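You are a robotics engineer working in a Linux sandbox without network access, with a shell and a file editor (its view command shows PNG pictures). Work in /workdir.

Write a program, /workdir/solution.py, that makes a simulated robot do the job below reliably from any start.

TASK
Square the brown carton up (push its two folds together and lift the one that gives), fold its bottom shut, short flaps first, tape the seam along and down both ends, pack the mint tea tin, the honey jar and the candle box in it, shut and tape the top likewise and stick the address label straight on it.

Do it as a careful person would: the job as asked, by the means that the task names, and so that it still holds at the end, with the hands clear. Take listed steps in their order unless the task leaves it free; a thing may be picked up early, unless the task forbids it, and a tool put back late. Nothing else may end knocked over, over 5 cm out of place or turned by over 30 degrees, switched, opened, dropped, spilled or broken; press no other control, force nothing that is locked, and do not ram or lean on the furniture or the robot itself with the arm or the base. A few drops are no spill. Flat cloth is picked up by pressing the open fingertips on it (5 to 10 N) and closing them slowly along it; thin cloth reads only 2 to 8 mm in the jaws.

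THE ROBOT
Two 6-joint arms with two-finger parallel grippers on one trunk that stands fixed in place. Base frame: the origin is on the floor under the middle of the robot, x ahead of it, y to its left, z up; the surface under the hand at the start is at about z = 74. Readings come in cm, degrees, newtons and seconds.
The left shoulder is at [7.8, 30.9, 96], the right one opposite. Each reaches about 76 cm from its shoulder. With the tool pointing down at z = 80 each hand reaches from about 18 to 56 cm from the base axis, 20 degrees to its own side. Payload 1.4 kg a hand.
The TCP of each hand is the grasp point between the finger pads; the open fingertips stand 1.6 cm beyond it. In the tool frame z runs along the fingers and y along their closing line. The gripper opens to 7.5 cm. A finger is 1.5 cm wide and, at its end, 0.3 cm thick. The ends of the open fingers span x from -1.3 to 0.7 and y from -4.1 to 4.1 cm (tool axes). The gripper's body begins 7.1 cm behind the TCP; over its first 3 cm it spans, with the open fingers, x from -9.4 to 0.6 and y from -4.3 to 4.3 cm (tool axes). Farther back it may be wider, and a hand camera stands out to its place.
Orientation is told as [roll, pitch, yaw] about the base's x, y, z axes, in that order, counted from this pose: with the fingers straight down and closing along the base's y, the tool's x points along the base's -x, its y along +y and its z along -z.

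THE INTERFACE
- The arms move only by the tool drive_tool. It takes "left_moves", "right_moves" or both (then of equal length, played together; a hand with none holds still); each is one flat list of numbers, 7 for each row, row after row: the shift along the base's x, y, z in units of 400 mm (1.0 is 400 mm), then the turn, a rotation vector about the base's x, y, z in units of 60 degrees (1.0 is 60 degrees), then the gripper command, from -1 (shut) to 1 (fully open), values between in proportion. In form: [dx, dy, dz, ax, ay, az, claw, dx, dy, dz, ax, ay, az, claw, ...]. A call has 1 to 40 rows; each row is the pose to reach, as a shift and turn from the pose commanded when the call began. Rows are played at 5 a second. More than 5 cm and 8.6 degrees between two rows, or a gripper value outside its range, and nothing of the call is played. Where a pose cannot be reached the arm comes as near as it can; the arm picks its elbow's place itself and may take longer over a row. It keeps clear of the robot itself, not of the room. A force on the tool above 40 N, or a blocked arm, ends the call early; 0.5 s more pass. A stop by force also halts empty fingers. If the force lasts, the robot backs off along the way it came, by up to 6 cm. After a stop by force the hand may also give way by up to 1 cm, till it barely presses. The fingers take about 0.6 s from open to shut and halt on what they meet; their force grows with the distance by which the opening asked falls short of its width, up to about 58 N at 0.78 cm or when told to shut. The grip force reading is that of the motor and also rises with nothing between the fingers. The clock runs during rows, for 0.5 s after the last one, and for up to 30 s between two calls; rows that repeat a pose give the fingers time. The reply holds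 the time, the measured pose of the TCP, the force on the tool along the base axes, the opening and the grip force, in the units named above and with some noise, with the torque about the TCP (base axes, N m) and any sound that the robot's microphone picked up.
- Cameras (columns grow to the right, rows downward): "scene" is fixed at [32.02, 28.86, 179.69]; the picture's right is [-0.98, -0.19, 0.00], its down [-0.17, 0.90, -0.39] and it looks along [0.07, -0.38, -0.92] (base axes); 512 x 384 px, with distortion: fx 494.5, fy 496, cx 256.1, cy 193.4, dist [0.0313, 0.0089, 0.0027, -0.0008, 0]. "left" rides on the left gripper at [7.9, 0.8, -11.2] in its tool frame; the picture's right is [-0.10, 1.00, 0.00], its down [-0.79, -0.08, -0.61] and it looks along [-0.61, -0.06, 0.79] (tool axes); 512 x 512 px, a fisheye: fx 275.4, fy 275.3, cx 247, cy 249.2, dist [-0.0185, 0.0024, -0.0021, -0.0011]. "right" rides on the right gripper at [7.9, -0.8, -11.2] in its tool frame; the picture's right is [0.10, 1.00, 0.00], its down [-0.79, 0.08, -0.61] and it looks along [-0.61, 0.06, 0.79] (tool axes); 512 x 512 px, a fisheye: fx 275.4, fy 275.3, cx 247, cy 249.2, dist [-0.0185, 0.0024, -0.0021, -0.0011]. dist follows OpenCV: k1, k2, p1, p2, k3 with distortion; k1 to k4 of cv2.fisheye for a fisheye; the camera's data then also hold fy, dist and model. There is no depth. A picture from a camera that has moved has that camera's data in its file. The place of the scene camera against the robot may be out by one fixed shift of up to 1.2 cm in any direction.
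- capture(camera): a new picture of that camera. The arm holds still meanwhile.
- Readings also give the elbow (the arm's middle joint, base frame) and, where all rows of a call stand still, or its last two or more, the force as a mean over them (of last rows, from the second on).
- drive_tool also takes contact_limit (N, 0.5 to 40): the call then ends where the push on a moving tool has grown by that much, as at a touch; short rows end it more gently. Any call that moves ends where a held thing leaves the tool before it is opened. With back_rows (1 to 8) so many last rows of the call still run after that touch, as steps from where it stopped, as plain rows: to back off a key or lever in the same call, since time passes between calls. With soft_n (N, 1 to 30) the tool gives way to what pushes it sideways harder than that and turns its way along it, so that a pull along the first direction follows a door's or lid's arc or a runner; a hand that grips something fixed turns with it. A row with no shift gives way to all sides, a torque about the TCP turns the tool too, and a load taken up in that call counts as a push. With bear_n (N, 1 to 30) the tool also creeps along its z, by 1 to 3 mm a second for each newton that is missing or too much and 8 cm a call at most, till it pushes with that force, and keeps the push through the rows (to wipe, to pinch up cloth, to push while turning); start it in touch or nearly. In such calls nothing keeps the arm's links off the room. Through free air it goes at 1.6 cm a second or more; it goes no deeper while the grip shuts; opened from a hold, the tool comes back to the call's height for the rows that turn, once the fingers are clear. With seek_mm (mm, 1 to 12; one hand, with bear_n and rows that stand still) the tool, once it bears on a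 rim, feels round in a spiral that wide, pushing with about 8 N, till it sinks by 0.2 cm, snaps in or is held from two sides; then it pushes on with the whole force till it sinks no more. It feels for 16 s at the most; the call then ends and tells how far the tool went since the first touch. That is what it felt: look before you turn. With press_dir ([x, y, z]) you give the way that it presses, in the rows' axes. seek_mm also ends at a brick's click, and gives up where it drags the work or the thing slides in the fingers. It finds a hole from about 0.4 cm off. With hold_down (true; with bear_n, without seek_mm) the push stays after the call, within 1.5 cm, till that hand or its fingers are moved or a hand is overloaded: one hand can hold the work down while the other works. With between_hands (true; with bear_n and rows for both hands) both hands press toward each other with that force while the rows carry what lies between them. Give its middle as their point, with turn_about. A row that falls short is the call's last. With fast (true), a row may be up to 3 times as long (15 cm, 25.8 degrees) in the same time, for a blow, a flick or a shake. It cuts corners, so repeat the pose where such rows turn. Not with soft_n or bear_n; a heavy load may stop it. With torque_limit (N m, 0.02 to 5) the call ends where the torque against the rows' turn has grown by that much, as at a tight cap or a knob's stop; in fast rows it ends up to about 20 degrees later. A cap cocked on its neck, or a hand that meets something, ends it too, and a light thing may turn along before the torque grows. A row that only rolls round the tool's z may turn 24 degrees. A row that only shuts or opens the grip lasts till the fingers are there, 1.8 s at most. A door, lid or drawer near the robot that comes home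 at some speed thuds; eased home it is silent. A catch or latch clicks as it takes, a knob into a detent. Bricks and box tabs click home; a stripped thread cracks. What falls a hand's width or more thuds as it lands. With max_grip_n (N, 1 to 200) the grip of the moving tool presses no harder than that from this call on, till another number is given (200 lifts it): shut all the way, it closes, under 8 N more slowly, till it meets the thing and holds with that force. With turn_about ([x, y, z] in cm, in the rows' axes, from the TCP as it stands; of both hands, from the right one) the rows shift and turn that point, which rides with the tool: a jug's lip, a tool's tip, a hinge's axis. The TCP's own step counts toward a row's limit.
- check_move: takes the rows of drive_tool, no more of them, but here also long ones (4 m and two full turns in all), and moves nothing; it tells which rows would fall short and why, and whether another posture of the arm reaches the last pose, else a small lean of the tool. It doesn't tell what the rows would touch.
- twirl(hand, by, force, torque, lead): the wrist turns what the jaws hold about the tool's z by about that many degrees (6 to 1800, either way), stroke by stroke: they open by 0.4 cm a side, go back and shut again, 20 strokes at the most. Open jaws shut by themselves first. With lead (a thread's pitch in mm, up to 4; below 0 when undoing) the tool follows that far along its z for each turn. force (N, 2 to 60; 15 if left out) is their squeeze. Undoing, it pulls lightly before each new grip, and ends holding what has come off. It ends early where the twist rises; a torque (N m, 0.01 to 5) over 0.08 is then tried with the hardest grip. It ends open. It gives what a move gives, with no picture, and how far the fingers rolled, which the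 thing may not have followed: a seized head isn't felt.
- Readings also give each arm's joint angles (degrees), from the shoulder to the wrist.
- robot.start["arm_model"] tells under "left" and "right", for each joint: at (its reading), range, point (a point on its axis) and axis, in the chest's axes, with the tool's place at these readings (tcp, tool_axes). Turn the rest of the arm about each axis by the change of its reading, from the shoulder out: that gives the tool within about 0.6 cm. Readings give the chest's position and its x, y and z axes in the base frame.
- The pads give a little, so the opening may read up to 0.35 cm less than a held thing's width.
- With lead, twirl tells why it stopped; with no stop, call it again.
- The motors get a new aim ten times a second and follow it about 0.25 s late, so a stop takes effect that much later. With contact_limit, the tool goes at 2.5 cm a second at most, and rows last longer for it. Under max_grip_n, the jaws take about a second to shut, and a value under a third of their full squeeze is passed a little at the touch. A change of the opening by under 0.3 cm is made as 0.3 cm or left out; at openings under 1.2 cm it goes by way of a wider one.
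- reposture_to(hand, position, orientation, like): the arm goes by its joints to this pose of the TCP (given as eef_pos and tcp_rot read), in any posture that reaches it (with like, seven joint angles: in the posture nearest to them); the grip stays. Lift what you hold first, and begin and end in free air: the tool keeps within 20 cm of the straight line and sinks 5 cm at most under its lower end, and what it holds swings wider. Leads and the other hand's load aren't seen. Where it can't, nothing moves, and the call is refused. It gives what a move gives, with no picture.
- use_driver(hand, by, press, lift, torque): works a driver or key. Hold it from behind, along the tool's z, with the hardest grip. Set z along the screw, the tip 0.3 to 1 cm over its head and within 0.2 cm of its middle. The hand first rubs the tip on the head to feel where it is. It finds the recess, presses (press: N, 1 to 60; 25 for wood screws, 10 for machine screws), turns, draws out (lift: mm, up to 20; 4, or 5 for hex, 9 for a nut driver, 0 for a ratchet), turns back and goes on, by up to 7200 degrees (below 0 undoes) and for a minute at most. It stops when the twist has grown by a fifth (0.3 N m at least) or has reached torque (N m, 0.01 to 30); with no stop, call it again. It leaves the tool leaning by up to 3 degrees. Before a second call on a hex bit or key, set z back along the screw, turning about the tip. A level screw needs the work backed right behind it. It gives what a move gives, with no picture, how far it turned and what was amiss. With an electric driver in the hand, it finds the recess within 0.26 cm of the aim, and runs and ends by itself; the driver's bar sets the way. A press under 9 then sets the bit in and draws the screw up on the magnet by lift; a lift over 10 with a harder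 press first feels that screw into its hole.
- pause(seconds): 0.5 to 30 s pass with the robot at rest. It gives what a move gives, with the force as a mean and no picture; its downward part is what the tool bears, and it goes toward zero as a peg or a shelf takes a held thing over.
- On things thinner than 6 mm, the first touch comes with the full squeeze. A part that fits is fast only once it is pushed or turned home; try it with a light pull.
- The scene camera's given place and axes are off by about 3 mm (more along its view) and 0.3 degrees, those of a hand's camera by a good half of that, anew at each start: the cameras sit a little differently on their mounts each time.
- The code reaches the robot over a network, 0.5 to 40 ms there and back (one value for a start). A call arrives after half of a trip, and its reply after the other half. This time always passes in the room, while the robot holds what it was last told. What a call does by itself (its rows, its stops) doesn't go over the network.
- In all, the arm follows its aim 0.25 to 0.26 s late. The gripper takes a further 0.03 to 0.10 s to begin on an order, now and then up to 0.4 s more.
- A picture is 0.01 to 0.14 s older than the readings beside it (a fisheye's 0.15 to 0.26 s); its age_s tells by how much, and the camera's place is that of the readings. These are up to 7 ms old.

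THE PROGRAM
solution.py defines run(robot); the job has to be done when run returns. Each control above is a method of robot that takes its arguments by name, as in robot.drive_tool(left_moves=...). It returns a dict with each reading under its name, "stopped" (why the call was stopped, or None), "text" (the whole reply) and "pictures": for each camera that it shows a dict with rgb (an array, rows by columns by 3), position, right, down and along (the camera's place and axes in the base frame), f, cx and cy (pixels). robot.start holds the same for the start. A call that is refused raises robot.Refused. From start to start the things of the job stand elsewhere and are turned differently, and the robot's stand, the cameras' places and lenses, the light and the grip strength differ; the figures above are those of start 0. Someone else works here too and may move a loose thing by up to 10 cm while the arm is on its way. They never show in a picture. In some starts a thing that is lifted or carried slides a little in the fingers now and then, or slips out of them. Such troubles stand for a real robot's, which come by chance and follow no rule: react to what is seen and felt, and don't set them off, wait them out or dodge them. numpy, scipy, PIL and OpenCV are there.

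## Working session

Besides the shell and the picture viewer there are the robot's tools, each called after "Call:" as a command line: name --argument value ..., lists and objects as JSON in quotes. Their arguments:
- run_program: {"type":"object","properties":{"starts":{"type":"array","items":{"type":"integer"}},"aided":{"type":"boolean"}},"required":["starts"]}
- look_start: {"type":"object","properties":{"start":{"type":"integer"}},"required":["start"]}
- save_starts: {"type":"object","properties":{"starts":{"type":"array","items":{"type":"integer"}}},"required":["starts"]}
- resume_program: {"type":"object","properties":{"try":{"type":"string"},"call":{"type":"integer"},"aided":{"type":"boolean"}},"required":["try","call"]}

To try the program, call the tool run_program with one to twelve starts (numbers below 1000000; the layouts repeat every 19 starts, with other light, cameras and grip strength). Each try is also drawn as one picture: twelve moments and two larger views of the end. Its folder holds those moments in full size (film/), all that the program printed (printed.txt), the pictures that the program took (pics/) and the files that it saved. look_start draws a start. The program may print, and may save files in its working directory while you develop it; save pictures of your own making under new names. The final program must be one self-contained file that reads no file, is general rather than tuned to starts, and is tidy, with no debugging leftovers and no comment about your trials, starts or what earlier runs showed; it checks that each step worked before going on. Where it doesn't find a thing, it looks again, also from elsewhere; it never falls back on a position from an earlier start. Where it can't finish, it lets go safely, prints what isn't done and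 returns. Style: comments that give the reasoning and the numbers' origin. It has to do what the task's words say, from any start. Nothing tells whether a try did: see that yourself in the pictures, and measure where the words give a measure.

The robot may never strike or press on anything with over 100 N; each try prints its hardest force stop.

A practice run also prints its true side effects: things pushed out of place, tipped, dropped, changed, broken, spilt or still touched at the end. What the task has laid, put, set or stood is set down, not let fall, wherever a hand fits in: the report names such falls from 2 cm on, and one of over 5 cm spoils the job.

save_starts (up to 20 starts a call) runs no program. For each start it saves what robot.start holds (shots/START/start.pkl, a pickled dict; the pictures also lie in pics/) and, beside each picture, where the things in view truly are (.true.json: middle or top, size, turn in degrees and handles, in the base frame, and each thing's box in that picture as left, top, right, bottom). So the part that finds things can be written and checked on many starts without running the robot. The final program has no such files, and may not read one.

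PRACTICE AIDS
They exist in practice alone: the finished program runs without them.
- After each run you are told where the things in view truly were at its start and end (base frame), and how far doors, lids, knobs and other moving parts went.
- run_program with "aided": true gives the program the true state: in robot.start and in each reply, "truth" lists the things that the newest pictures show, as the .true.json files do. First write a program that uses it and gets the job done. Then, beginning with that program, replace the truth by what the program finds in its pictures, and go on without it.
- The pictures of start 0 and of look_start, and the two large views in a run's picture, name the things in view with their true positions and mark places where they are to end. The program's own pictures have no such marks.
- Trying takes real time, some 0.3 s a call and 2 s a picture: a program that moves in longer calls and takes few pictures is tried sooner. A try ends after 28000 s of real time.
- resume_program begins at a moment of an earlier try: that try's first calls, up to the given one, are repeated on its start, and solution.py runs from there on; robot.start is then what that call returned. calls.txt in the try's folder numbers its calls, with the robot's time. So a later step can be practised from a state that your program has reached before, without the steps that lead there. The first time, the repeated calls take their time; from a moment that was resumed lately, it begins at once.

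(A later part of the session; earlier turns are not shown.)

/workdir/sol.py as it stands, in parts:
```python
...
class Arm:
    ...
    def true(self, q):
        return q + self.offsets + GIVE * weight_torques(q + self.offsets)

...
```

View /workdir/v/a.png

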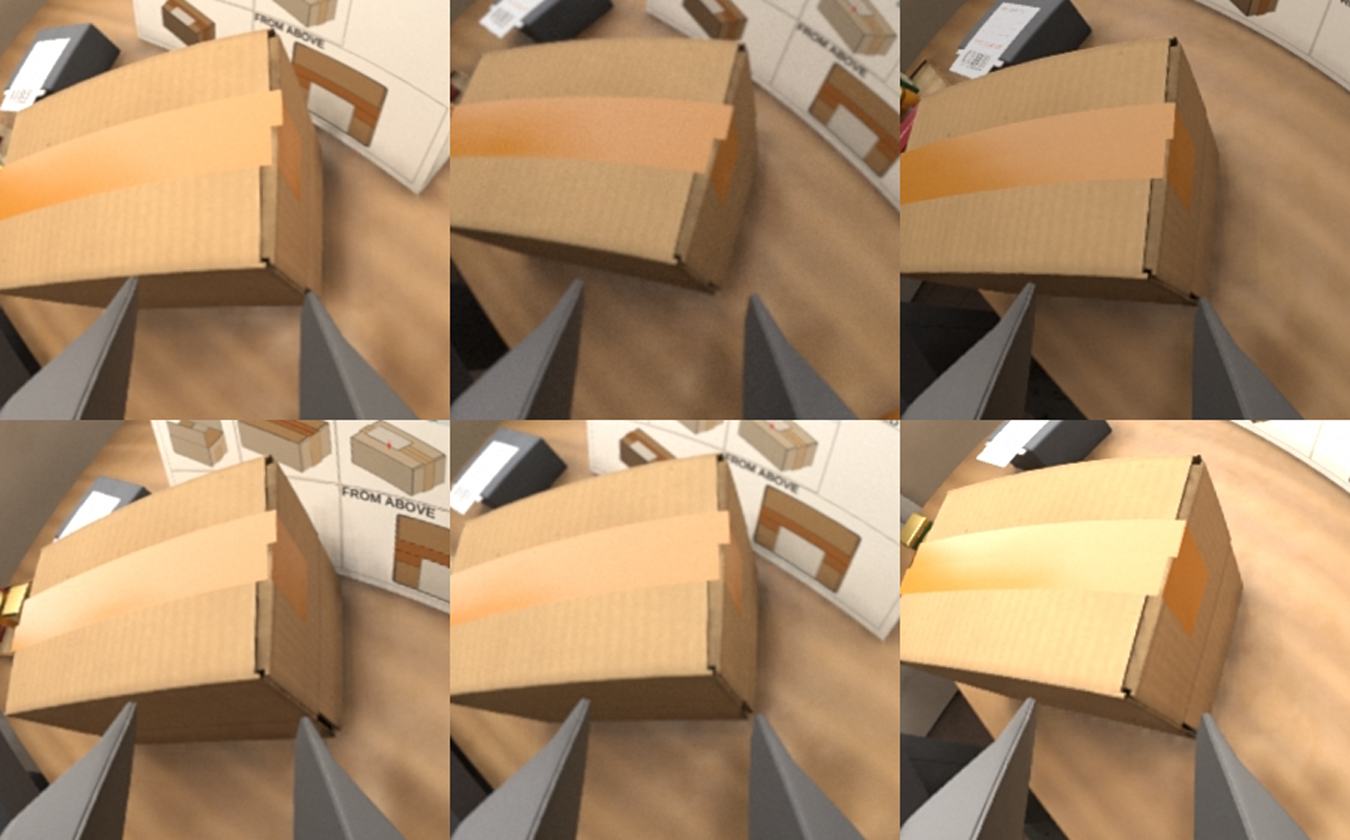

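```bash
cd /workdir && cat > sk.sh <<'E'
#!/bin/bash
# sk.sh RUN START [nth stroke]: one stroke, compactly
awk -v k=${3:-1} '/hold the carton for/{h++} h>=2*k-1&&h<=2*k{ if(/^\[/){c=$(NF-4)" "$(NF-3)" "$(NF-1); if($2=="l")print $1,"left",$3,$4,$5,"e",$7,$8,$9,c} else if(/^</){print $0,c} else print; if(/RETRY|MARK/)exit}' runs/$(printf %03d $1)_start$2/out.txt | sed 's/      m/ m/g; s/hold the carton for the tape gun//; s/a rip[a-z ,]*/rip /; s/a snap[a-z ,]*/SNAP /' | cut -c1-${W:-125}
E
chmod +x sk.sh; ./sk.sh 109 0; ./sk.sh 109 4 | tail -22 | head -12;  for s in 0 1 2 3 4 6 7 9; do grep -a -B40 "MARK bottom" runs/109_start$s/out.txt | grep -a "place\|LOOK" | tail -2 | cut -c1-50 | tr '\n' ' '; echo; done
```

```text
 m 39 c 4.3  hand  left [-6.   0.   0.1 35.7 -0. ] 0
 m 13 c -0.2  hand  left [ -9.    5.8 -42.4  75.    8.1] 48
[535] left 40.4 -12.5 98.0 e -0.1 0.0 -0.2 34.6 -21.3 y-66
[537] left 40.4 -12.5 98.0 e 0.0 0.0 -0.0 34.6 -21.3 y-66
[539] left 40.4 -12.5 91.5 e -0.8 1.4 0.1 34.4 -21.4 y-66
  SIGHT seam -0.5 0.1 roller [0.7 7.2] 0.56
<542> 15.5 7.5 F 0.0 0.0 | is 15.6 1.1 7.0 L110 a0.0 | T 15.7 1.0 7.1  34.4 -21.4 y-66
<544> 15.0 -2.8 F 0.0 0.0 | is 14.9 0.1 -2.8 L124 a-0.0 | T 15.1 0.2 -2.7  34.4 -21.4 y-66
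<546> 12.9 -2.0 F 0.0 0.0 | is 12.8 -0.1 -1.9 L124 a0.0 | T 13.1 -0.2 -1.8  34.4 -21.4 y-66
<548> 12.4 -1.0 F 3.0 0.0 | is 12.2 -0.0 -1.1 L125 a0.0 | T 12.7 0.1 -1.1  34.4 -21.4 y-66
<550> 12.4 0.4 F 5.5 1.2 | is 12.1 0.1 0.8 L125 a-0.0 | T 12.7 -0.1 0.6 rip t90 !! heard:
<552> 12.4 1.9 F 5.5 0.9 | is 12.0 -0.0 2.4 L123 a-0.0 | T 12.7 -0.0 2.2  34.4 -21.4 y-66
<554> 12.4 2.6 F 4.0 0.5 | is 12.1 0.1 2.8 L122 a-0.0 | T 12.8 -0.0 2.7  34.4 -21.4 y-66
<556> 12.4 3.3 F 4.0 0.4 | is 12.1 0.0 3.5 L121 a-0.0 | T 12.6 -0.0 3.4 rip t90 !! heard:
<558> 12.4 4.0 F 4.0 0.3 | is 12.1 -0.1 3.9 L120 a0.0 | T 12.8 -0.1 3.8  34.4 -21.4 y-66
<560> 12.4 4.7 F 4.0 0.3 | is 12.2 -0.0 4.7 L119 a0.0 | T 12.8 0.0 4.6  34.4 -21.4 y-66
<562> 12.4 5.4 F 4.0 0.3 | is 11.6 -0.0 5.9 L119 a0.0 | T 12.2 -0.0 5.9 rip t90 !! heard:
<564> 12.4 6.1 F 4.0 -0.1 | is 8.1 -0.9 7.3 L125 a0.6 | T 8.4 -0.9 7.2  34.4 -21.4 y-66
<566> 9.5 6.6 F 0.0 0.0 | is 9.4 0.6 6.6 L111 a0.2 | T 9.8 0.7 6.7  34.4 -21.4 y-66
<568> 9.5 6.3 F 3.0 0.0 | is 9.7 0.5 6.3 L111 a-0.1 | T 9.7 0.6 6.5  34.4 -21.4 y-66
<570> 9.5 6.3 F 5.5 0.0 | is 9.7 0.3 6.2 L111 a-0.3 | T 9.8 0.5 6.3  34.3 -21.4 y-66
<572> 8.2 6.3 F 5.5 1.0 | is 7.9 -0.1 6.2 L106 a-0.2 | T 8.2 0.2 6.3 rip t90 !! heard:
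<574> 6.7 6.3 F 5.5 0.8 | is 6.2 -0.3 6.2 L101 a-0.0 | T 6.6 0.1 6.2 rip t90 !! heard:
<576> 5.2 6.3 F 5.5 0.4 | is 5.3 -0.1 6.2 L98 a0.1 | T 5.5 0.2 6.3  34.2 -21.5 y-66
<578> 3.7 6.3 F 5.5 0.4 | is 3.9 0.1 6.2 L97 a-0.0 | T 4.3 0.6 6.3 rip t90 !! heard:
<580> 2.2 6.3 F 5.5 0.5 | is 2.2 -0.0 6.2 L95 a0.0 | T 2.4 0.5 6.3 rip t90 !! heard:
<582> 2.2 6.3 F 5.5 0.0 | is 2.2 -0.0 6.2 L95 a0.0 | T 2.4 0.4 6.3  34.2 -21.5 y-66
[584] left 40.4 -12.5 94.5 e 0.3 -0.1 1.2 34.2 -21.5 y-66
[586] left 44.6 -7.4 95.5 e -0.1 0.1 -0.4 34.3 -21.4 y-66
[588] left 44.6 -7.4 95.5 e -0.1 0.0 -0.1 34.3 -21.4 y-66
[590] left 44.6 -7.4 91.5 e -0.6 0.5 0.3 34.2 -21.4 y-66
<592> 0.7 6.3 F 5.5 0.5 | is 0.1 -0.1 6.2 L90 a0.1 | T 0.5 0.4 6.3 rip t90 !! heard:
<594> -0.8 6.3 F 5.5 0.0 | is -0.9 0.0 6.2 L83 a0.0 | T -0.7 0.4 6.3 rip t90 !! heard:
<596> -2.3 6.3 F 5.5 -0.1 | is -2.1 -0.1 6.3 L77 a0.1 | T -1.8 0.3 6.3  34.2 -21.4 y-66
<598> -3.8 6.3 F 5.5 0.1 | is -3.6 0.0 6.3 L70 a0.1 | T -3.4 0.2 6.4 rip t90 !! heard:
<600> -5.3 6.3 F 5.5 0.2 | is -5.4 0.1 6.3 L62 a0.0 | T -5.2 0.5 6.3 rip t90 !! heard:
<602> -6.8 6.3 F 5.5 0.1 | is -6.6 -0.2 6.3 L53 a0.1 | T -6.3 0.1 6.4 rip t90 !! heard:
<604> -8.3 6.3 F 5.5 0.3 | is -7.9 -0.2 6.3 L44 a0.2 | T -7.5 -0.0 6.4  34.2 -21.4 y-66
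<607> -7.9 10.3 F 0.0 0.0 | is -8.1 0.4 10.2 L45 a-0.0 | T -8.1 0.7 10.3  34.3 -21.4 y-66
<609> -7.9 10.5 F 0.0 0.0 | is -7.9 0.2 10.8 L60 a-0.2 | T -7.9 0.4 10.8  34.3 -21.4 y-66
<611> 15.5 10.5 F 0.0 0.0 | is 16.0 -0.1 10.3 L102 a-0.1 | T 16.2 -0.2 10.4 snap t90 !! heard:
  LOOK tape gun 44.7 -64.2 17.6  moved -0.1 0.2 -0.7 score 0.68 err 0.2 -0.1 0.0 -0.4
  !! RETRY right hand would fall short: row 2, 3, 4 (row 2: the arm would meet the other arm; short by 1.2 cm and 2.0 degrees
<568> 5.3 6.3 F 5.5 0.2 | is 5.4 0.1 6.6 L98 a-0.0 | T 5.4 0.4 6.3  33.8 -22.7 y-61
<570> 3.8 6.3 F 5.5 0.3 | is 4.2 0.2 6.6 L96 a-0.1 | T 4.3 0.6 6.3 rip t90 !! heard:
<572> 2.3 6.3 F 5.5 0.6 | is 2.5 0.1 6.6 L95 a-0.2 | T 2.7 0.6 6.3 rip t90 !! heard:
<574> 2.5 6.3 F 5.5 0.0 | is 2.7 0.0 6.6 L95 a-0.2 | T 2.5 0.5 6.4  33.8 -22.7 y-61
[576] left 37.9 -14.5 94.5 e 0.0 -0.2 0.9 33.8 -22.7 y-61
[578] left 41.9 -10.3 95.5 e 0.3 0.1 -0.1 33.8 -22.7 y-61
[580] left 41.9 -10.3 95.5 e 0.1 0.0 -0.1 33.8 -22.7 y-61
[582] left 41.9 -10.3 95.5 e 0.1 -0.0 -0.1 33.8 -22.7 y-61
[584] left 41.9 -10.3 91.5 e -1.1 0.6 -0.1 33.7 -22.7 y-61
<586> 1.2 6.3 F 5.5 0.7 | is 0.7 -0.0 6.6 L92 a-0.2 | T 0.7 0.6 6.4 rip t90 !! heard:
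<588> -0.3 6.3 F 5.5 0.4 | is -0.5 -0.0 6.7 L85 a-0.2 | T -0.3 0.6 6.3 rip t90 !! heard:
<590> -1.8 6.3 F 5.5 0.2 | is -1.9 0.0 6.7 L79 a-0.2 | T -1.7 0.7 6.4  33.7 -22.7 y-61
  LOOK carton 42.7 -18.0 -64.2 skew 89 moved 4.7 2 
  LOOK carton 40.0 -17.9 -64.9 skew 89 moved 2.7 1 
  LOOK carton 39.3 -21.0 -52.1 skew 88 moved 0.8 0 
  LOOK carton 39.9 -19.3 -57.3 skew 88 moved 2.0 1 
  LOOK carton 40.8 -19.7 -61.2 skew 89 moved 2.8 1 
  LOOK carton 39.1 -20.8 -54.7 skew 88 moved 1.0 0 
  LOOK carton 38.8 -21.6 -57.3 skew 88 moved 0.6 0 
  LOOK carton 37.5 -23.6 -57.1 skew 88 moved 1.0 0 
```

```bash
cd /workdir && cat > ph.sh <<'E'
#!/bin/bash
# ph.sh RUN START FROMMARK TOMARK [nth]: the log between two marks
awk -v a="MARK $3 " -v b="MARK $4 " -v n=${5:-1} 'index($0,a)||(a=="MARK - "&&NR==1){on=1} on{ if(/^\[/){if(k++%n==0)print} else print} on&&index($0,b){exit}' runs/$(printf %03d $1)_start$2/out.txt | sed -E 's/      m/ m/g; s/ F -?[0-9]+ -?[0-9]+ -?[0-9]+//g; s/[lr]b=9[0-9] //g; s/th=8[789] //; s/ t90//; s/ (79.0|86.4) y/ y/; s/\| true.*//; s/-0\.0/0/g; s/ 0\.0/ 0/g' | cut -c1-${W:-150}
E
chmod +x ph.sh; ./ph.sh 109 4 tape spread | grep -v "^\[8[0-6]" | head -64
```

```text
MARK tape call 799 cpu 46 clock None
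 m 11 c 10.1 m 18 c 3.8 m 11 c 8.1 m 22 c 11.8 m 13 c 12.0  hand tip the carton over right [0.9 7.5 3.6 0.2] 1
  LOOK carton 40.7 -20.5 -60.8 skew 89 moved 0 0 -0.8 score 0.41 err -0.2 -0.1 0 -1.8
  tip 18 -0.3 -0.1 0.1
  tip 21 -0.3 -0.2 0.1
  tip 24 -0.3 -0.2 0.1
  tip 27 -0.4 -0.2 0.1
  tip 30 -0.4 -0.2 0.1
  tip 33 -0.4 -0.1 0.1
  tip 36 -0.4 -0.4 0.2
  tip 39 -0.7 -2.4 -2.0
  LOOK carton 46.4 -17.3 -44.6 skew 95 moved -1.3 -0.8 16.2 score 0.52 (0.26) err 0 -0.3 0 -0.6
  place carton 35.1 -18.6 -59.0 cost 28.5
 m 11 c 1.9 m 11 c 3.1 m 29 c 1.6 m 16 c 7.1 m 33 c 12.8 m 51 c 13.8 m 37 c 13.7 m 21 c 13.5  hand take the carton by its flap right [-0.6 -0.9  0.7  
  LOOK carton 46.1 -17.1 -44.7 skew 95 moved -0.3 0.2 -0.1 score 0.51 err -0.3 -0.1 0 -0.7
[871] r 33.3 -31.0 96.3 e -0.1 -0.2 -0.1 | Bb=90 41.5 -14.3 y-59
  LOOK carton 34.7 -19.0 -60.0 skew 93 moved -0.5 -0.4 -1.0 score 0.46 (0.25) err -0.2 0 0 -1.0
MARK over call 873 cpu 54 clock None
  tips right cost 12 [[0.11, 0.33, -0.94], [-0.14, 0.1, -0.98]]
  tips left cost 0 [[0.51, -0.39, -0.77], [0.51, -0.39, -0.77]]
  tips right cost 3 [[0.05, 0.17, -0.98], [-0.14, -0.1, -0.98]]
  tips left cost 1 [[0.51, -0.39, -0.77], [0.51, -0.39, -0.77]]
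[875] r 30.0 -22.4 91.7 e -0.1 -0.1 0 | Bb=90 41.5 -14.3 y-59
[877] l 37.9 -14.9 91.2 e -0.4 -0.2 -0.2 | Bb=90 41.5 -14.3 y-59
[879] l 37.9 -14.9 91.2 e 0 -0.1 -0.1 | Bb=90 41.5 -14.3 y-59
[881] r 30.1 -22.0 89.3 e -0.3 -0.2 0 | l 39.2 -15.9 89.3 e 0.1 0.2 -0.2 | Bb=90 41.5 -14.3 y-59
[883] r 29.6 -22.4 89.5 e 0.4 0.1 0.1 | l 39.7 -15.6 89.5 e 0.2 -0.1 0.2 | Bb=90 41.5 -14.3 y-59
[885] r 28.9 -22.7 89.7 e 0.4 0.1 0.1 | l 40.3 -15.2 89.7 e 0 0.1 0 | Bb=90 41.3 -14.4 y-59
[887] r 28.3 -23.1 89.7 e 0.4 0.1 0 | l 41.0 -14.9 89.7 e -0.3 -0.1 -0.1 | Bb=90 Bt=-3 ft=-2 41.2 -14.5 y-59
[889] r 27.7 -23.4 89.7 e 0.3 0 0 | l 41.6 -14.5 89.7 e -0.6 -0.4 -0.1 | Bb=90 Bt=-7 ft=-5 41.1 -14.7 y-60
[891] r 27.1 -23.8 89.6 e 0.5 0.1 0.1 | l 42.2 -14.2 89.6 e -0.6 -0.4 0 | Bb=90 Bt=-11 ft=-10 41.1 -14.6 y-60
[893] r 26.5 -24.1 89.4 e 0.9 0.3 0.2 | l 42.8 -13.8 89.4 e -0.8 -0.5 0.1 | Bb=90 Bt=-12 ft=-13 41.1 -14.7 y-60
[895] r 26.0 -24.4 89.1 e 1.0 0.5 0 | l 43.3 -13.5 89.1 e -0.5 -0.3 0 | Bt=-17 ft=-24 41.1 -14.7 y-60
[897] r 25.4 -24.7 88.7 e 0.3 0.1 -0.3 | l 43.9 -13.2 88.7 e 0 0.1 -0.4 | Bt=-35 ft=-39 41.1 -14.7 y-60
[899] r 24.9 -25.0 88.3 e -0.4 -0.2 -0.2 | l 44.4 -12.9 88.3 e 0.1 0.1 -0.5 | Bt=-49 ft=-48 41.1 -14.7 y-60
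[901] r 24.5 -25.3 87.8 e -2.0 -0.7 0.2 | l 44.8 -12.6 87.8 e 0.1 0.2 -0.2 | ft=-53 Bt=-62 41.1 -14.6 y-60
[903] r 24.1 -25.5 87.3 e -3.2 -1.3 0.6 | l 45.2 -12.4 87.3 e 2.4 2.2 0.3 | ft=-39 Bt=-26 43.7 -12.6 78.9 y-59 t80
  !! RETRY the right hand is held up ['open_top', 'spread_flaps', 'bend_until', 'push_flaps', 'follow']
[905] l 48.9 -7.9 90.5 e 0.2 -0.1 0.1 | ft=-24 Bt=-26 48.4 -9.6 y-39
[907] r 20.7 -27.8 91.4 e 0.2 0 0 | ft=-24 Bt=-26 48.4 -9.6 y-39
[909] l 28.4 45.4 103.9 e 0 0 0.1 | Bt=-26 ft=-24 49.2 -8.5 y-33
[911] r 27.4 -45.3 103.5 e 0 -0.2 0.2 | Bt=-26 49.2 -8.5 y-33
[913] l 37.7 -6.1 97.7 e -0.3 -0.2 -0.4 | ft=-24 Bt=-26 49.2 -8.5 y-33
[916] r 32.4 -32.4 95.9 e -0.1 -0.1 0 | Bt=-26 ft=-24 49.2 -8.5 y-33
  LOOK carton 45.0 -15.8 -33.2 skew 92 moved 10.4 3.2 26.8 score 0.42 err -0.2 -0.1 0 -0.2
  FLAPS near -22 (0.52) 
  FLAPS far -22 (0.66) 
  FLAPS left 0 (0.45) 
  FLAPS right 0 (0.50) 
  tips left cost 9 [[-0.26, -0.72, -0.64], [-0.44, -0.47, -0.77]]
  tips right cost 1 [[0.5, 0, -0.87], [0.5, 0, -0.87]]
  tips left cost 7 [[-0.26, -0.72, -0.64], [-0.44, -0.47, -0.77]]
  tips right cost 1 [[0.5, 0, -0.87], [0.5, 0, -0.87]]
[920] l 38.3 -9.1 90.5 e 0 -0.1 -0.1 | ft=-24 Bt=-26 49.2 -8.5 y-33
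[922] r 51.1 -20.7 91.0 e -0.2 -0.1 -0.4 | Bt=-26 ft=-24 49.2 -8.5 y-33
[924] r 51.1 -20.7 91.0 e -0.3 -0.2 -0.4 | Bt=-26 ft=-24 49.2 -8.5 y-33
[926] r 51.1 -20.7 91.0 e -0.3 -0.2 -0.4 | Bt=-26 ft=-24 49.2 -8.5 y-33
[928] r 51.1 -20.7 91.0 e -0.3 -0.1 -0.4 | Bt=-26 ft=-24 49.2 -8.5 y-33
[930] l 37.7 -10.9 88.9 e -0.2 0.1 -0.1 | r 52.3 -20.7 88.9 e 0.5 0.3 0.8 | Bt=-26 ft=-24 49.2 -8.5 y-33
[932] l 37.1 -10.6 89.1 e 0.2 -0.2 0 | r 52.9 -21.0 89.1 e 0.4 0.1 0.2 | Bt=-26 ft=-24 49.2 -8.5 y-33
[934] l 36.5 -10.2 89.3 e 0.3 -0.1 0.1 | r 53.5 -21.4 89.3 e 0 0.1 0 | lt=-2 Bt=-26 ft=-24 49.1 -8.6 y-33
[936] l 35.9 -9.8 89.3 e 0.1 -0.1 0 | r 54.1 -21.8 89.3 e -0.1 0 0 | rt=-2 lt=-4 ft=-24 Bt=-26 48.7 -8.8 y-34
[938] l 35.3 -9.5 89.3 e -0.1 0 -0.1 | r 54.7 -22.1 89.3 e -0.2 0.1 0 | rt=-7 lt=-9 ft=-24 Bt=-26 48.6 -8.8 y-34
[940] l 34.7 -9.1 89.2 e 0.3 -0.1 -0.1 | r 55.3 -22.5 89.2 e -0.2 0 -0.1 | rt=-14 lt=-11 ft=-24 Bt=-26 48.6 -8.7 y-34
```

```bash
cd /workdir && wc -l p/*.py s1.py && cat p/n_run.py s1.py p/z_dev.py
```

```text
   223 p/a_base.py
   270 p/b_robot.py
   298 p/c_plan.py
    92 p/d_calib.py
   172 p/e_things.py
   164 p/f_see.py
   167 p/g_bench.py
   100 p/h_gun.py
   362 p/i_square.py
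   146 p/j_flaps.py
   234 p/k_tape.py
    95 p/l_pack.py
    80 p/m_label.py
   131 p/n_run.py
   105 p/z_dev.py
     7 s1.py
  2646 total
# ---------------------------------------------------------------- the job

def bottom_place(bench):
    # There has to be room for the carton to be sheared both ways, and behind it for a hand and for it to be tipped over.
    room = [grid([-15, 15], [-5, 5], [3, 20]), grid([-11, -4, 4, 11], [14], [0.1]), grid([-11, -4, 4, 11], [19], [13])]
    return work_place(bench, Carton(0, 0, 0), (38, -21, -56), (1.5, 3, 3), balls(np.vstack(room), 2))


def packing_place(bench):
    # The left hand can reach straight down only near its shoulder. The flaps are spread, but must leave it a way to the goods.
    room = [rectangle(0, 0, 0, LENGTH, WIDTH, 4), rectangle(0, 0, 8, LENGTH + 6, WIDTH + 6, 4)]
    return bench.best_place(Carton(0, 0, 0, under=90), (37, -13, -56), (1.5, 2, 4), balls(np.vstack(room)[:, 0], 3),
                            lambda places: 2 * np.maximum(norm(places[:, :2] - ARM_BASES[1][0][:2]) - 54, 0) ** 2)


def top_place(bench):
    room = rectangle(0, 0, 15, LENGTH + 8, WIDTH + 8, 4)[:, 0]
    return work_place(bench, Carton(0, 0, 0, under=90), (39, -16, -55), (1, 2, 2), balls(room, 4))


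def square_up(bench):
    open_carton(bench)
    stand_up(bench, bottom_place(bench))
    set_square(bench)


def fold_short_bottom_flaps(bench):
    """They are bent far into the carton, so that they stay level and the long ones can pass over them."""
    bend_until(bench, SHORT, 156, 3.5, lambda angles: angles >= 87)
    return carry(bench, bottom_place(bench), [bench.left])


def fold_bottom(bench):
    if bench.carton.lying:
        square_up(bench)
    fold_shut(bench, fold_short_bottom_flaps)


def turn_over(bench):
    if not bench.carton.under:
        tip_over(bench)
    stand_up(bench, packing_place(bench))


def open_top(bench):
    spread_flaps(bench)
    park(bench.rig, bench.right, bench.space())


def fold_top(bench):
    for good in GOODS:
        bench.things.pop(good.name, None)
    if max(bench.carton.near, bench.carton.far) < 25:
        slide(bench, top_place(bench))
    fold_shut(bench, fold_short_top_flaps)


def put_gun_back(bench):
    home = bench.homes[GUN.name]
    take_gun(bench, PLAIN_GRIP)
    gun = set_down(bench, bench.right, home)
    if norm(gun.at() - home.at()) > 3 or abs(gun.yaw - home.yaw) > 15:
        raise Trouble('the tape gun has not come to its place')


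STEPS = {'make room beside the carton': lambda bench: lay_gun_aside(bench, flat_place(bench)),
         'open the carton': open_carton,
         'square it up': square_up,
         'fold its bottom': fold_bottom,
         'tape its bottom': tape_seam,
         'turn it over': turn_over,
         'spread its top flaps': open_top,
         **{f'pack the {good.name}': partial(pack, name=good.name) for good in GOODS},
         'fold the top': fold_top,
         'tape the top': tape_seam,
         'lay the label on': lay_label,
         'press the label down': press_label}


def survey(robot):
    """Calibrates the arms and finds all things. If one is missing, it looks again from other sides."""
    rig = Rig(robot)
    cameras = calibration_views(rig)
    fit_rig(rig, cameras)
    for way in (Z, Z - 0.4 * X, Z + 0.4 * Y):
        bench = Bench(rig)
        try:
            cameras += bench.survey_pictures(way)
            bench.find_all(cameras)
            return bench
        except Trouble as trouble:
            print('  !! SURVEY', trouble)  # DEV
            last = trouble
    raise last


def attempt(bench, step):
    """Runs a step. Each step starts from what it sees, so after a failure it can be run again."""
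    for bench.failures in range(5):
        try:
            if bench.failures:
                withdraw(bench)
            if bench.doubts:
                bench.settle_doubt(skew=8)
            if bench.failures and not bench.carton.lying and not bench.carton.taped:
                inspect(bench, LONG + SHORT, *bench.rig.arms)
            return step(bench)
        except Trouble as trouble:
            print('  !! RETRY', trouble, [f.name for f in traceback.extract_tb(trouble.__traceback__)][1:])  # DEV
            last = trouble
    with suppress(Trouble):
        withdraw(bench)
    raise last


def run(robot):
    try:
        bench = survey(robot)
    except Trouble as trouble:
        print(f'Nothing is done: {trouble}.')
        return
    # The gun goes back even if the parcel could not be finished.
    for steps in STEPS, {'put the tape gun back': put_gun_back}:
        for number, step in enumerate(steps.values()):
            try:
                attempt(bench, step)
            except Trouble as trouble:
                print(f'Not done: {", ".join(list(steps)[number:])}. Reason: {trouble}.')
                break
    with suppress(Trouble):
        withdraw(bench)
DSTEPS = dict(zip('aside open square bottom tape over spread tin jar candles top tape2 label press back'.split(), [*STEPS.values(), put_gun_back]))
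def dev_steps(bench, first, last='back'):
    names = list(DSTEPS)
    for k in names[names.index(first):names.index(last) + 1]: attempt(bench, DSTEPS[k]); mark(bench, k)
    if last == 'back': withdraw(bench)
def dev_main(robot):
    bench = dev_survey(robot); mark(bench, 'survey'); dev_steps(bench, 'aside')
# ---------------------------------------------------------------- DEV ONLY
import re, pickle, sys, time, contextlib, traceback, os
np.set_printoptions(precision=1, suppress=True, linewidth=200)
class Dev:
    n = 0; truth = {}; fresh = {}; pics = []; calls = 0; reply = {'text': ''}
def note_truth(reply):
    Dev.fresh = {t['name'].replace('brown carton ', ''): t for t in reply.get('truth', [])}; Dev.truth.update(Dev.fresh)
def fmt(v, d=1): return ' '.join(f'{x:.{d}f}' for x in v)
def flaps_text():
    T = Dev.fresh; sh = lambda k: ''.join(w[0].upper() if w == 'back' else w[0] for w in k.split()[:2])
    out = [f"{sh(k)}={t['now']:.0f}" for k, t in sorted(T.items(), key=lambda k: k[0].split()[1:]) if 'now' in t and 'flap' in k and abs(t['now']) > 1.5 and not ('bottom' in k and abs(t['now'] - 90) < 0.5)]
    for k in ('left wall', 'right wall', 'back wall'):
        if k in T: out.append('th=%.0f' % (T[k]['now'] if k[0] != 'b' else 180 - T[k]['now'])); break
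    if 'brown carton' in T: t = T['brown carton']; out.append(f"{fmt(t['centre'])} y{t['yaw']:.0f} t{t['tilt']}")
    return ' '.join(out)
class Spy:
    def __init__(s, robot): Dev.last = robot.start; s.r = robot; s.start = robot.start; s.Refused = robot.Refused; note_truth(robot.start)
    def __getattr__(s, k):
        def call(**kw):
            r = getattr(s.r, k)(**kw); Dev.n += 1
            if k != 'check_move': note_truth(r); Dev.reply = r
            if k == 'drive_tool': Dev.last = r
            return r
        return call
_drive, _capture = Rig.drive, Rig.capture
def drive(self, part, options):
    try: _drive(self, part, options)
    except Unreachable as e: Dev.reply = dict(Dev.last, text='', stopped='UNREACHABLE ' + re.sub(r'(, \d+)+|; another.*', '', str(e))); raise
    finally:
        extra = [l for l in Dev.reply['text'].split('\n') if not l.startswith(('clock', 'left_', 'right_', 'chest', 'left joints', 'right joints'))]
        print(f'[{Dev.n}]', ' | '.join(f"{a.name[0]} {fmt(a.goal[0] + a.goal[1] @ TIP)} e {fmt(a.lag)} F {fmt(Dev.reply[a.name + '_force'], 0)}" + (f' gap {a.gap}' if abs(a.gap - a.grip) > 0.15 else '') for a in part[0]), '|', flaps_text(), *(['!!', Dev.reply['stopped'], *extra] if extra or Dev.reply['stopped'] else []))
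def capture(self, name):
    c = _capture(self, name); c.truth = dict(Dev.truth); c.fresh = set(Dev.fresh); c.n = Dev.n; Dev.pics.append(c); return c
Rig.drive, Rig.capture = drive, capture
class Pickler(pickle.Pickler):
    def persistent_id(s, o):
        if isinstance(o, Spy): return 'robot'
        if isinstance(o, type) and o.__name__ in globals() and globals()[o.__name__] is o and o.__module__ == __name__: return 'class:' + o.__name__
def save(obj, path):
    with open(path, 'wb') as f: Pickler(f).dump(obj)
def load(path, robot=None):
    with open(path, 'rb') as f:
        u = pickle.Unpickler(f); u.persistent_load = lambda k: robot if k == 'robot' else globals()[k[6:]]; return u.load()
def resume(robot, pattern):
    import glob
    def off(f):
        b = load(f, robot)[0]; return sum(norm(a.reading[0] - robot.start[a.name + '_eef_pos']) for a in b.rig.arms)
    f = min(glob.glob('/workdir/runs/' + pattern), key=off); print('RESUME', f, off(f)); bench, Dev.n, Dev.truth = load(f, robot); Dev.start = int(re.search(r'start(\d+)', f)[1])
    if not hasattr(bench, 'homes'): bench.homes = {'tape gun': bench.gun0}
    return bench
TRUE = {'mint tea tin': ('mint tea tin', 0, 90), 'honey jar': ('honey jar', 0, 1e-3), 'candle box': ('candle box', 0, 180), 'tray': ('gift tray', 0, 180), 'label': ('address label', 90, 360), 'label on the carton': ('address label', 90, 180), 'tape gun': ('red tape gun', 0, 360)}
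def true_carton(T):
    for a, b in (('left wall', 'right wall'), ('brown carton', 'back wall')):
        if a in T and b in T and 'brown carton' in T: return (vec(*T[a]['centre']) + T[b]['centre']) / 2, T['brown carton']['yaw']
def error_of(t, T):
    if t.name == 'carton':
        c = true_carton(T)
        if c: return vec(*(t.at() - c[0]), wrap(t.yaw - c[1], 180))
    elif t.name in TRUE and TRUE[t.name][0] in T:
        k, dy, period = TRUE[t.name]; return vec(t.x - T[k]['centre'][0], t.y - T[k]['centre'][1], 0, wrap(t.yaw - T[k]['yaw'] - dy, period))
def report(bench, model, found, score, fits):
    e = error_of(found, Dev.truth); g = getattr(bench, 'gauge', 0)
    print('  LOOK', found.name, fmt((found.x, found.y, found.yaw)), ('skew %.0f' % found.skew if found.name == 'carton' else ''), 'moved', fmt((found.x - model.x, found.y - model.y, found.yaw - model.yaw)), 'score %.2f' % score, *['(%.2f)' % f[1] for f in fits[1:]], 'err', '?' if e is None else fmt(e - g))
    for c in Dev.pics[-len(bench.views):]: c.found = found
def mark(bench, name):
    views, bench.views = bench.views, []; save((bench, Dev.n, Dev.truth), f'state_{name}.pkl'); bench.views = views
    print('MARK', name, 'call', Dev.n, 'cpu %.0f' % time.process_time(), 'clock', Dev.reply.get('clock') if isinstance(Dev.reply, dict) else '')
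def dev_survey(robot):
    bench = survey(robot)
    E = {k: error_of(t, Dev.truth) for k, t in bench.things.items()}; E = {k: e for k, e in E.items() if e is not None}
    bench.gauge = np.median(list(E.values()), 0) * (1, 1, 0, 0) if E else 0
    print('gauge', bench.gauge, *[f'| {k[:3]} {fmt(e - bench.gauge)}' for k, e in E.items()])
    return bench
def run(robot):
    t = time.time()
    with open('out.txt', 'w', buffering=1) as f, contextlib.redirect_stdout(f):
        try: dev_main(Spy(robot))
        except Exception: traceback.print_exc(file=f); sys.stderr.write('EXC\n')
    for c in Dev.pics: c.rgb = c.mask = None
    save(Dev.pics, 'pics.pkl'); print('wall', round(time.time() - t), 'cpu', round(time.process_time()))
def true_roller(bench):
    T = Dev.fresh; g = T.get('red tape gun'); c = bench.carton
    pair = next(((a, b) for a, b in (('left wall', 'right wall'), ('brown carton', 'back wall')) if a in T and b in T), None)
    if g is None or 'brown carton' not in T: return None
    R = rz(c.yaw + wrap(T['brown carton']['yaw'] - c.yaw, 180))
    if pair: mid = (vec(*T[pair[0]]['centre']) + T[pair[1]]['centre']) / 2
    else: d = vec(*T['brown carton']['centre']); s = np.sign((c.at() - d) @ R[:, 1]); mid = d + R @ vec(0.35, 7.63 * s, 0)
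    G = bench.right.pose[1] @ WORK_GRIPS[c.under][1].T; a = unit(vec(*g['centre']) - g['handles'][0]); b = G @ unit(vec(9.36, 1.75, 0))
    return (vec(*g['centre']) + turned(np.degrees(np.cross(b, a))) @ G @ vec(14, -4.9, 0) - mid) @ R
def show_roller(stroke, want, press, pull):
    bench = stroke.bench; t = true_roller(bench); G = bench.carton.R.T @ bench.right.pose[1] @ WORK_GRIPS[bench.carton.under][1].T
    h = ' '.join(l[7:] for l in Dev.reply['text'].split('\n') if l.startswith('heard'))
    print(f'<{Dev.n}>', fmt(want[::2]), 'F', fmt((press, pull)), '| is', fmt(stroke.roller), 'L%.0f' % np.degrees(np.arctan2(-G[2, 0], G[0, 0])), 'a%.1f' % stroke.aside, '| T', '?' if t is None else fmt(t), h)
_play = Rig.play
def trace(rows=3, every=0, cams=('scene',)):
    """plays in short calls, with pictures"""
    def play(self, all_rows, **o):
        n = len(next(iter(all_rows.values())))
        if not rows or len(all_rows) < Dev.trace_arms: return _play(self, all_rows, **o)
        for k, i in enumerate(range(0, n, rows)):
            _play(self, {a: own[i:i + rows] for a, own in all_rows.items()}, **o)
            if every and k % every == 0:
                for c in cams: self.capture(c)
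    Rig.play = play
Dev.trace_arms = 2
```

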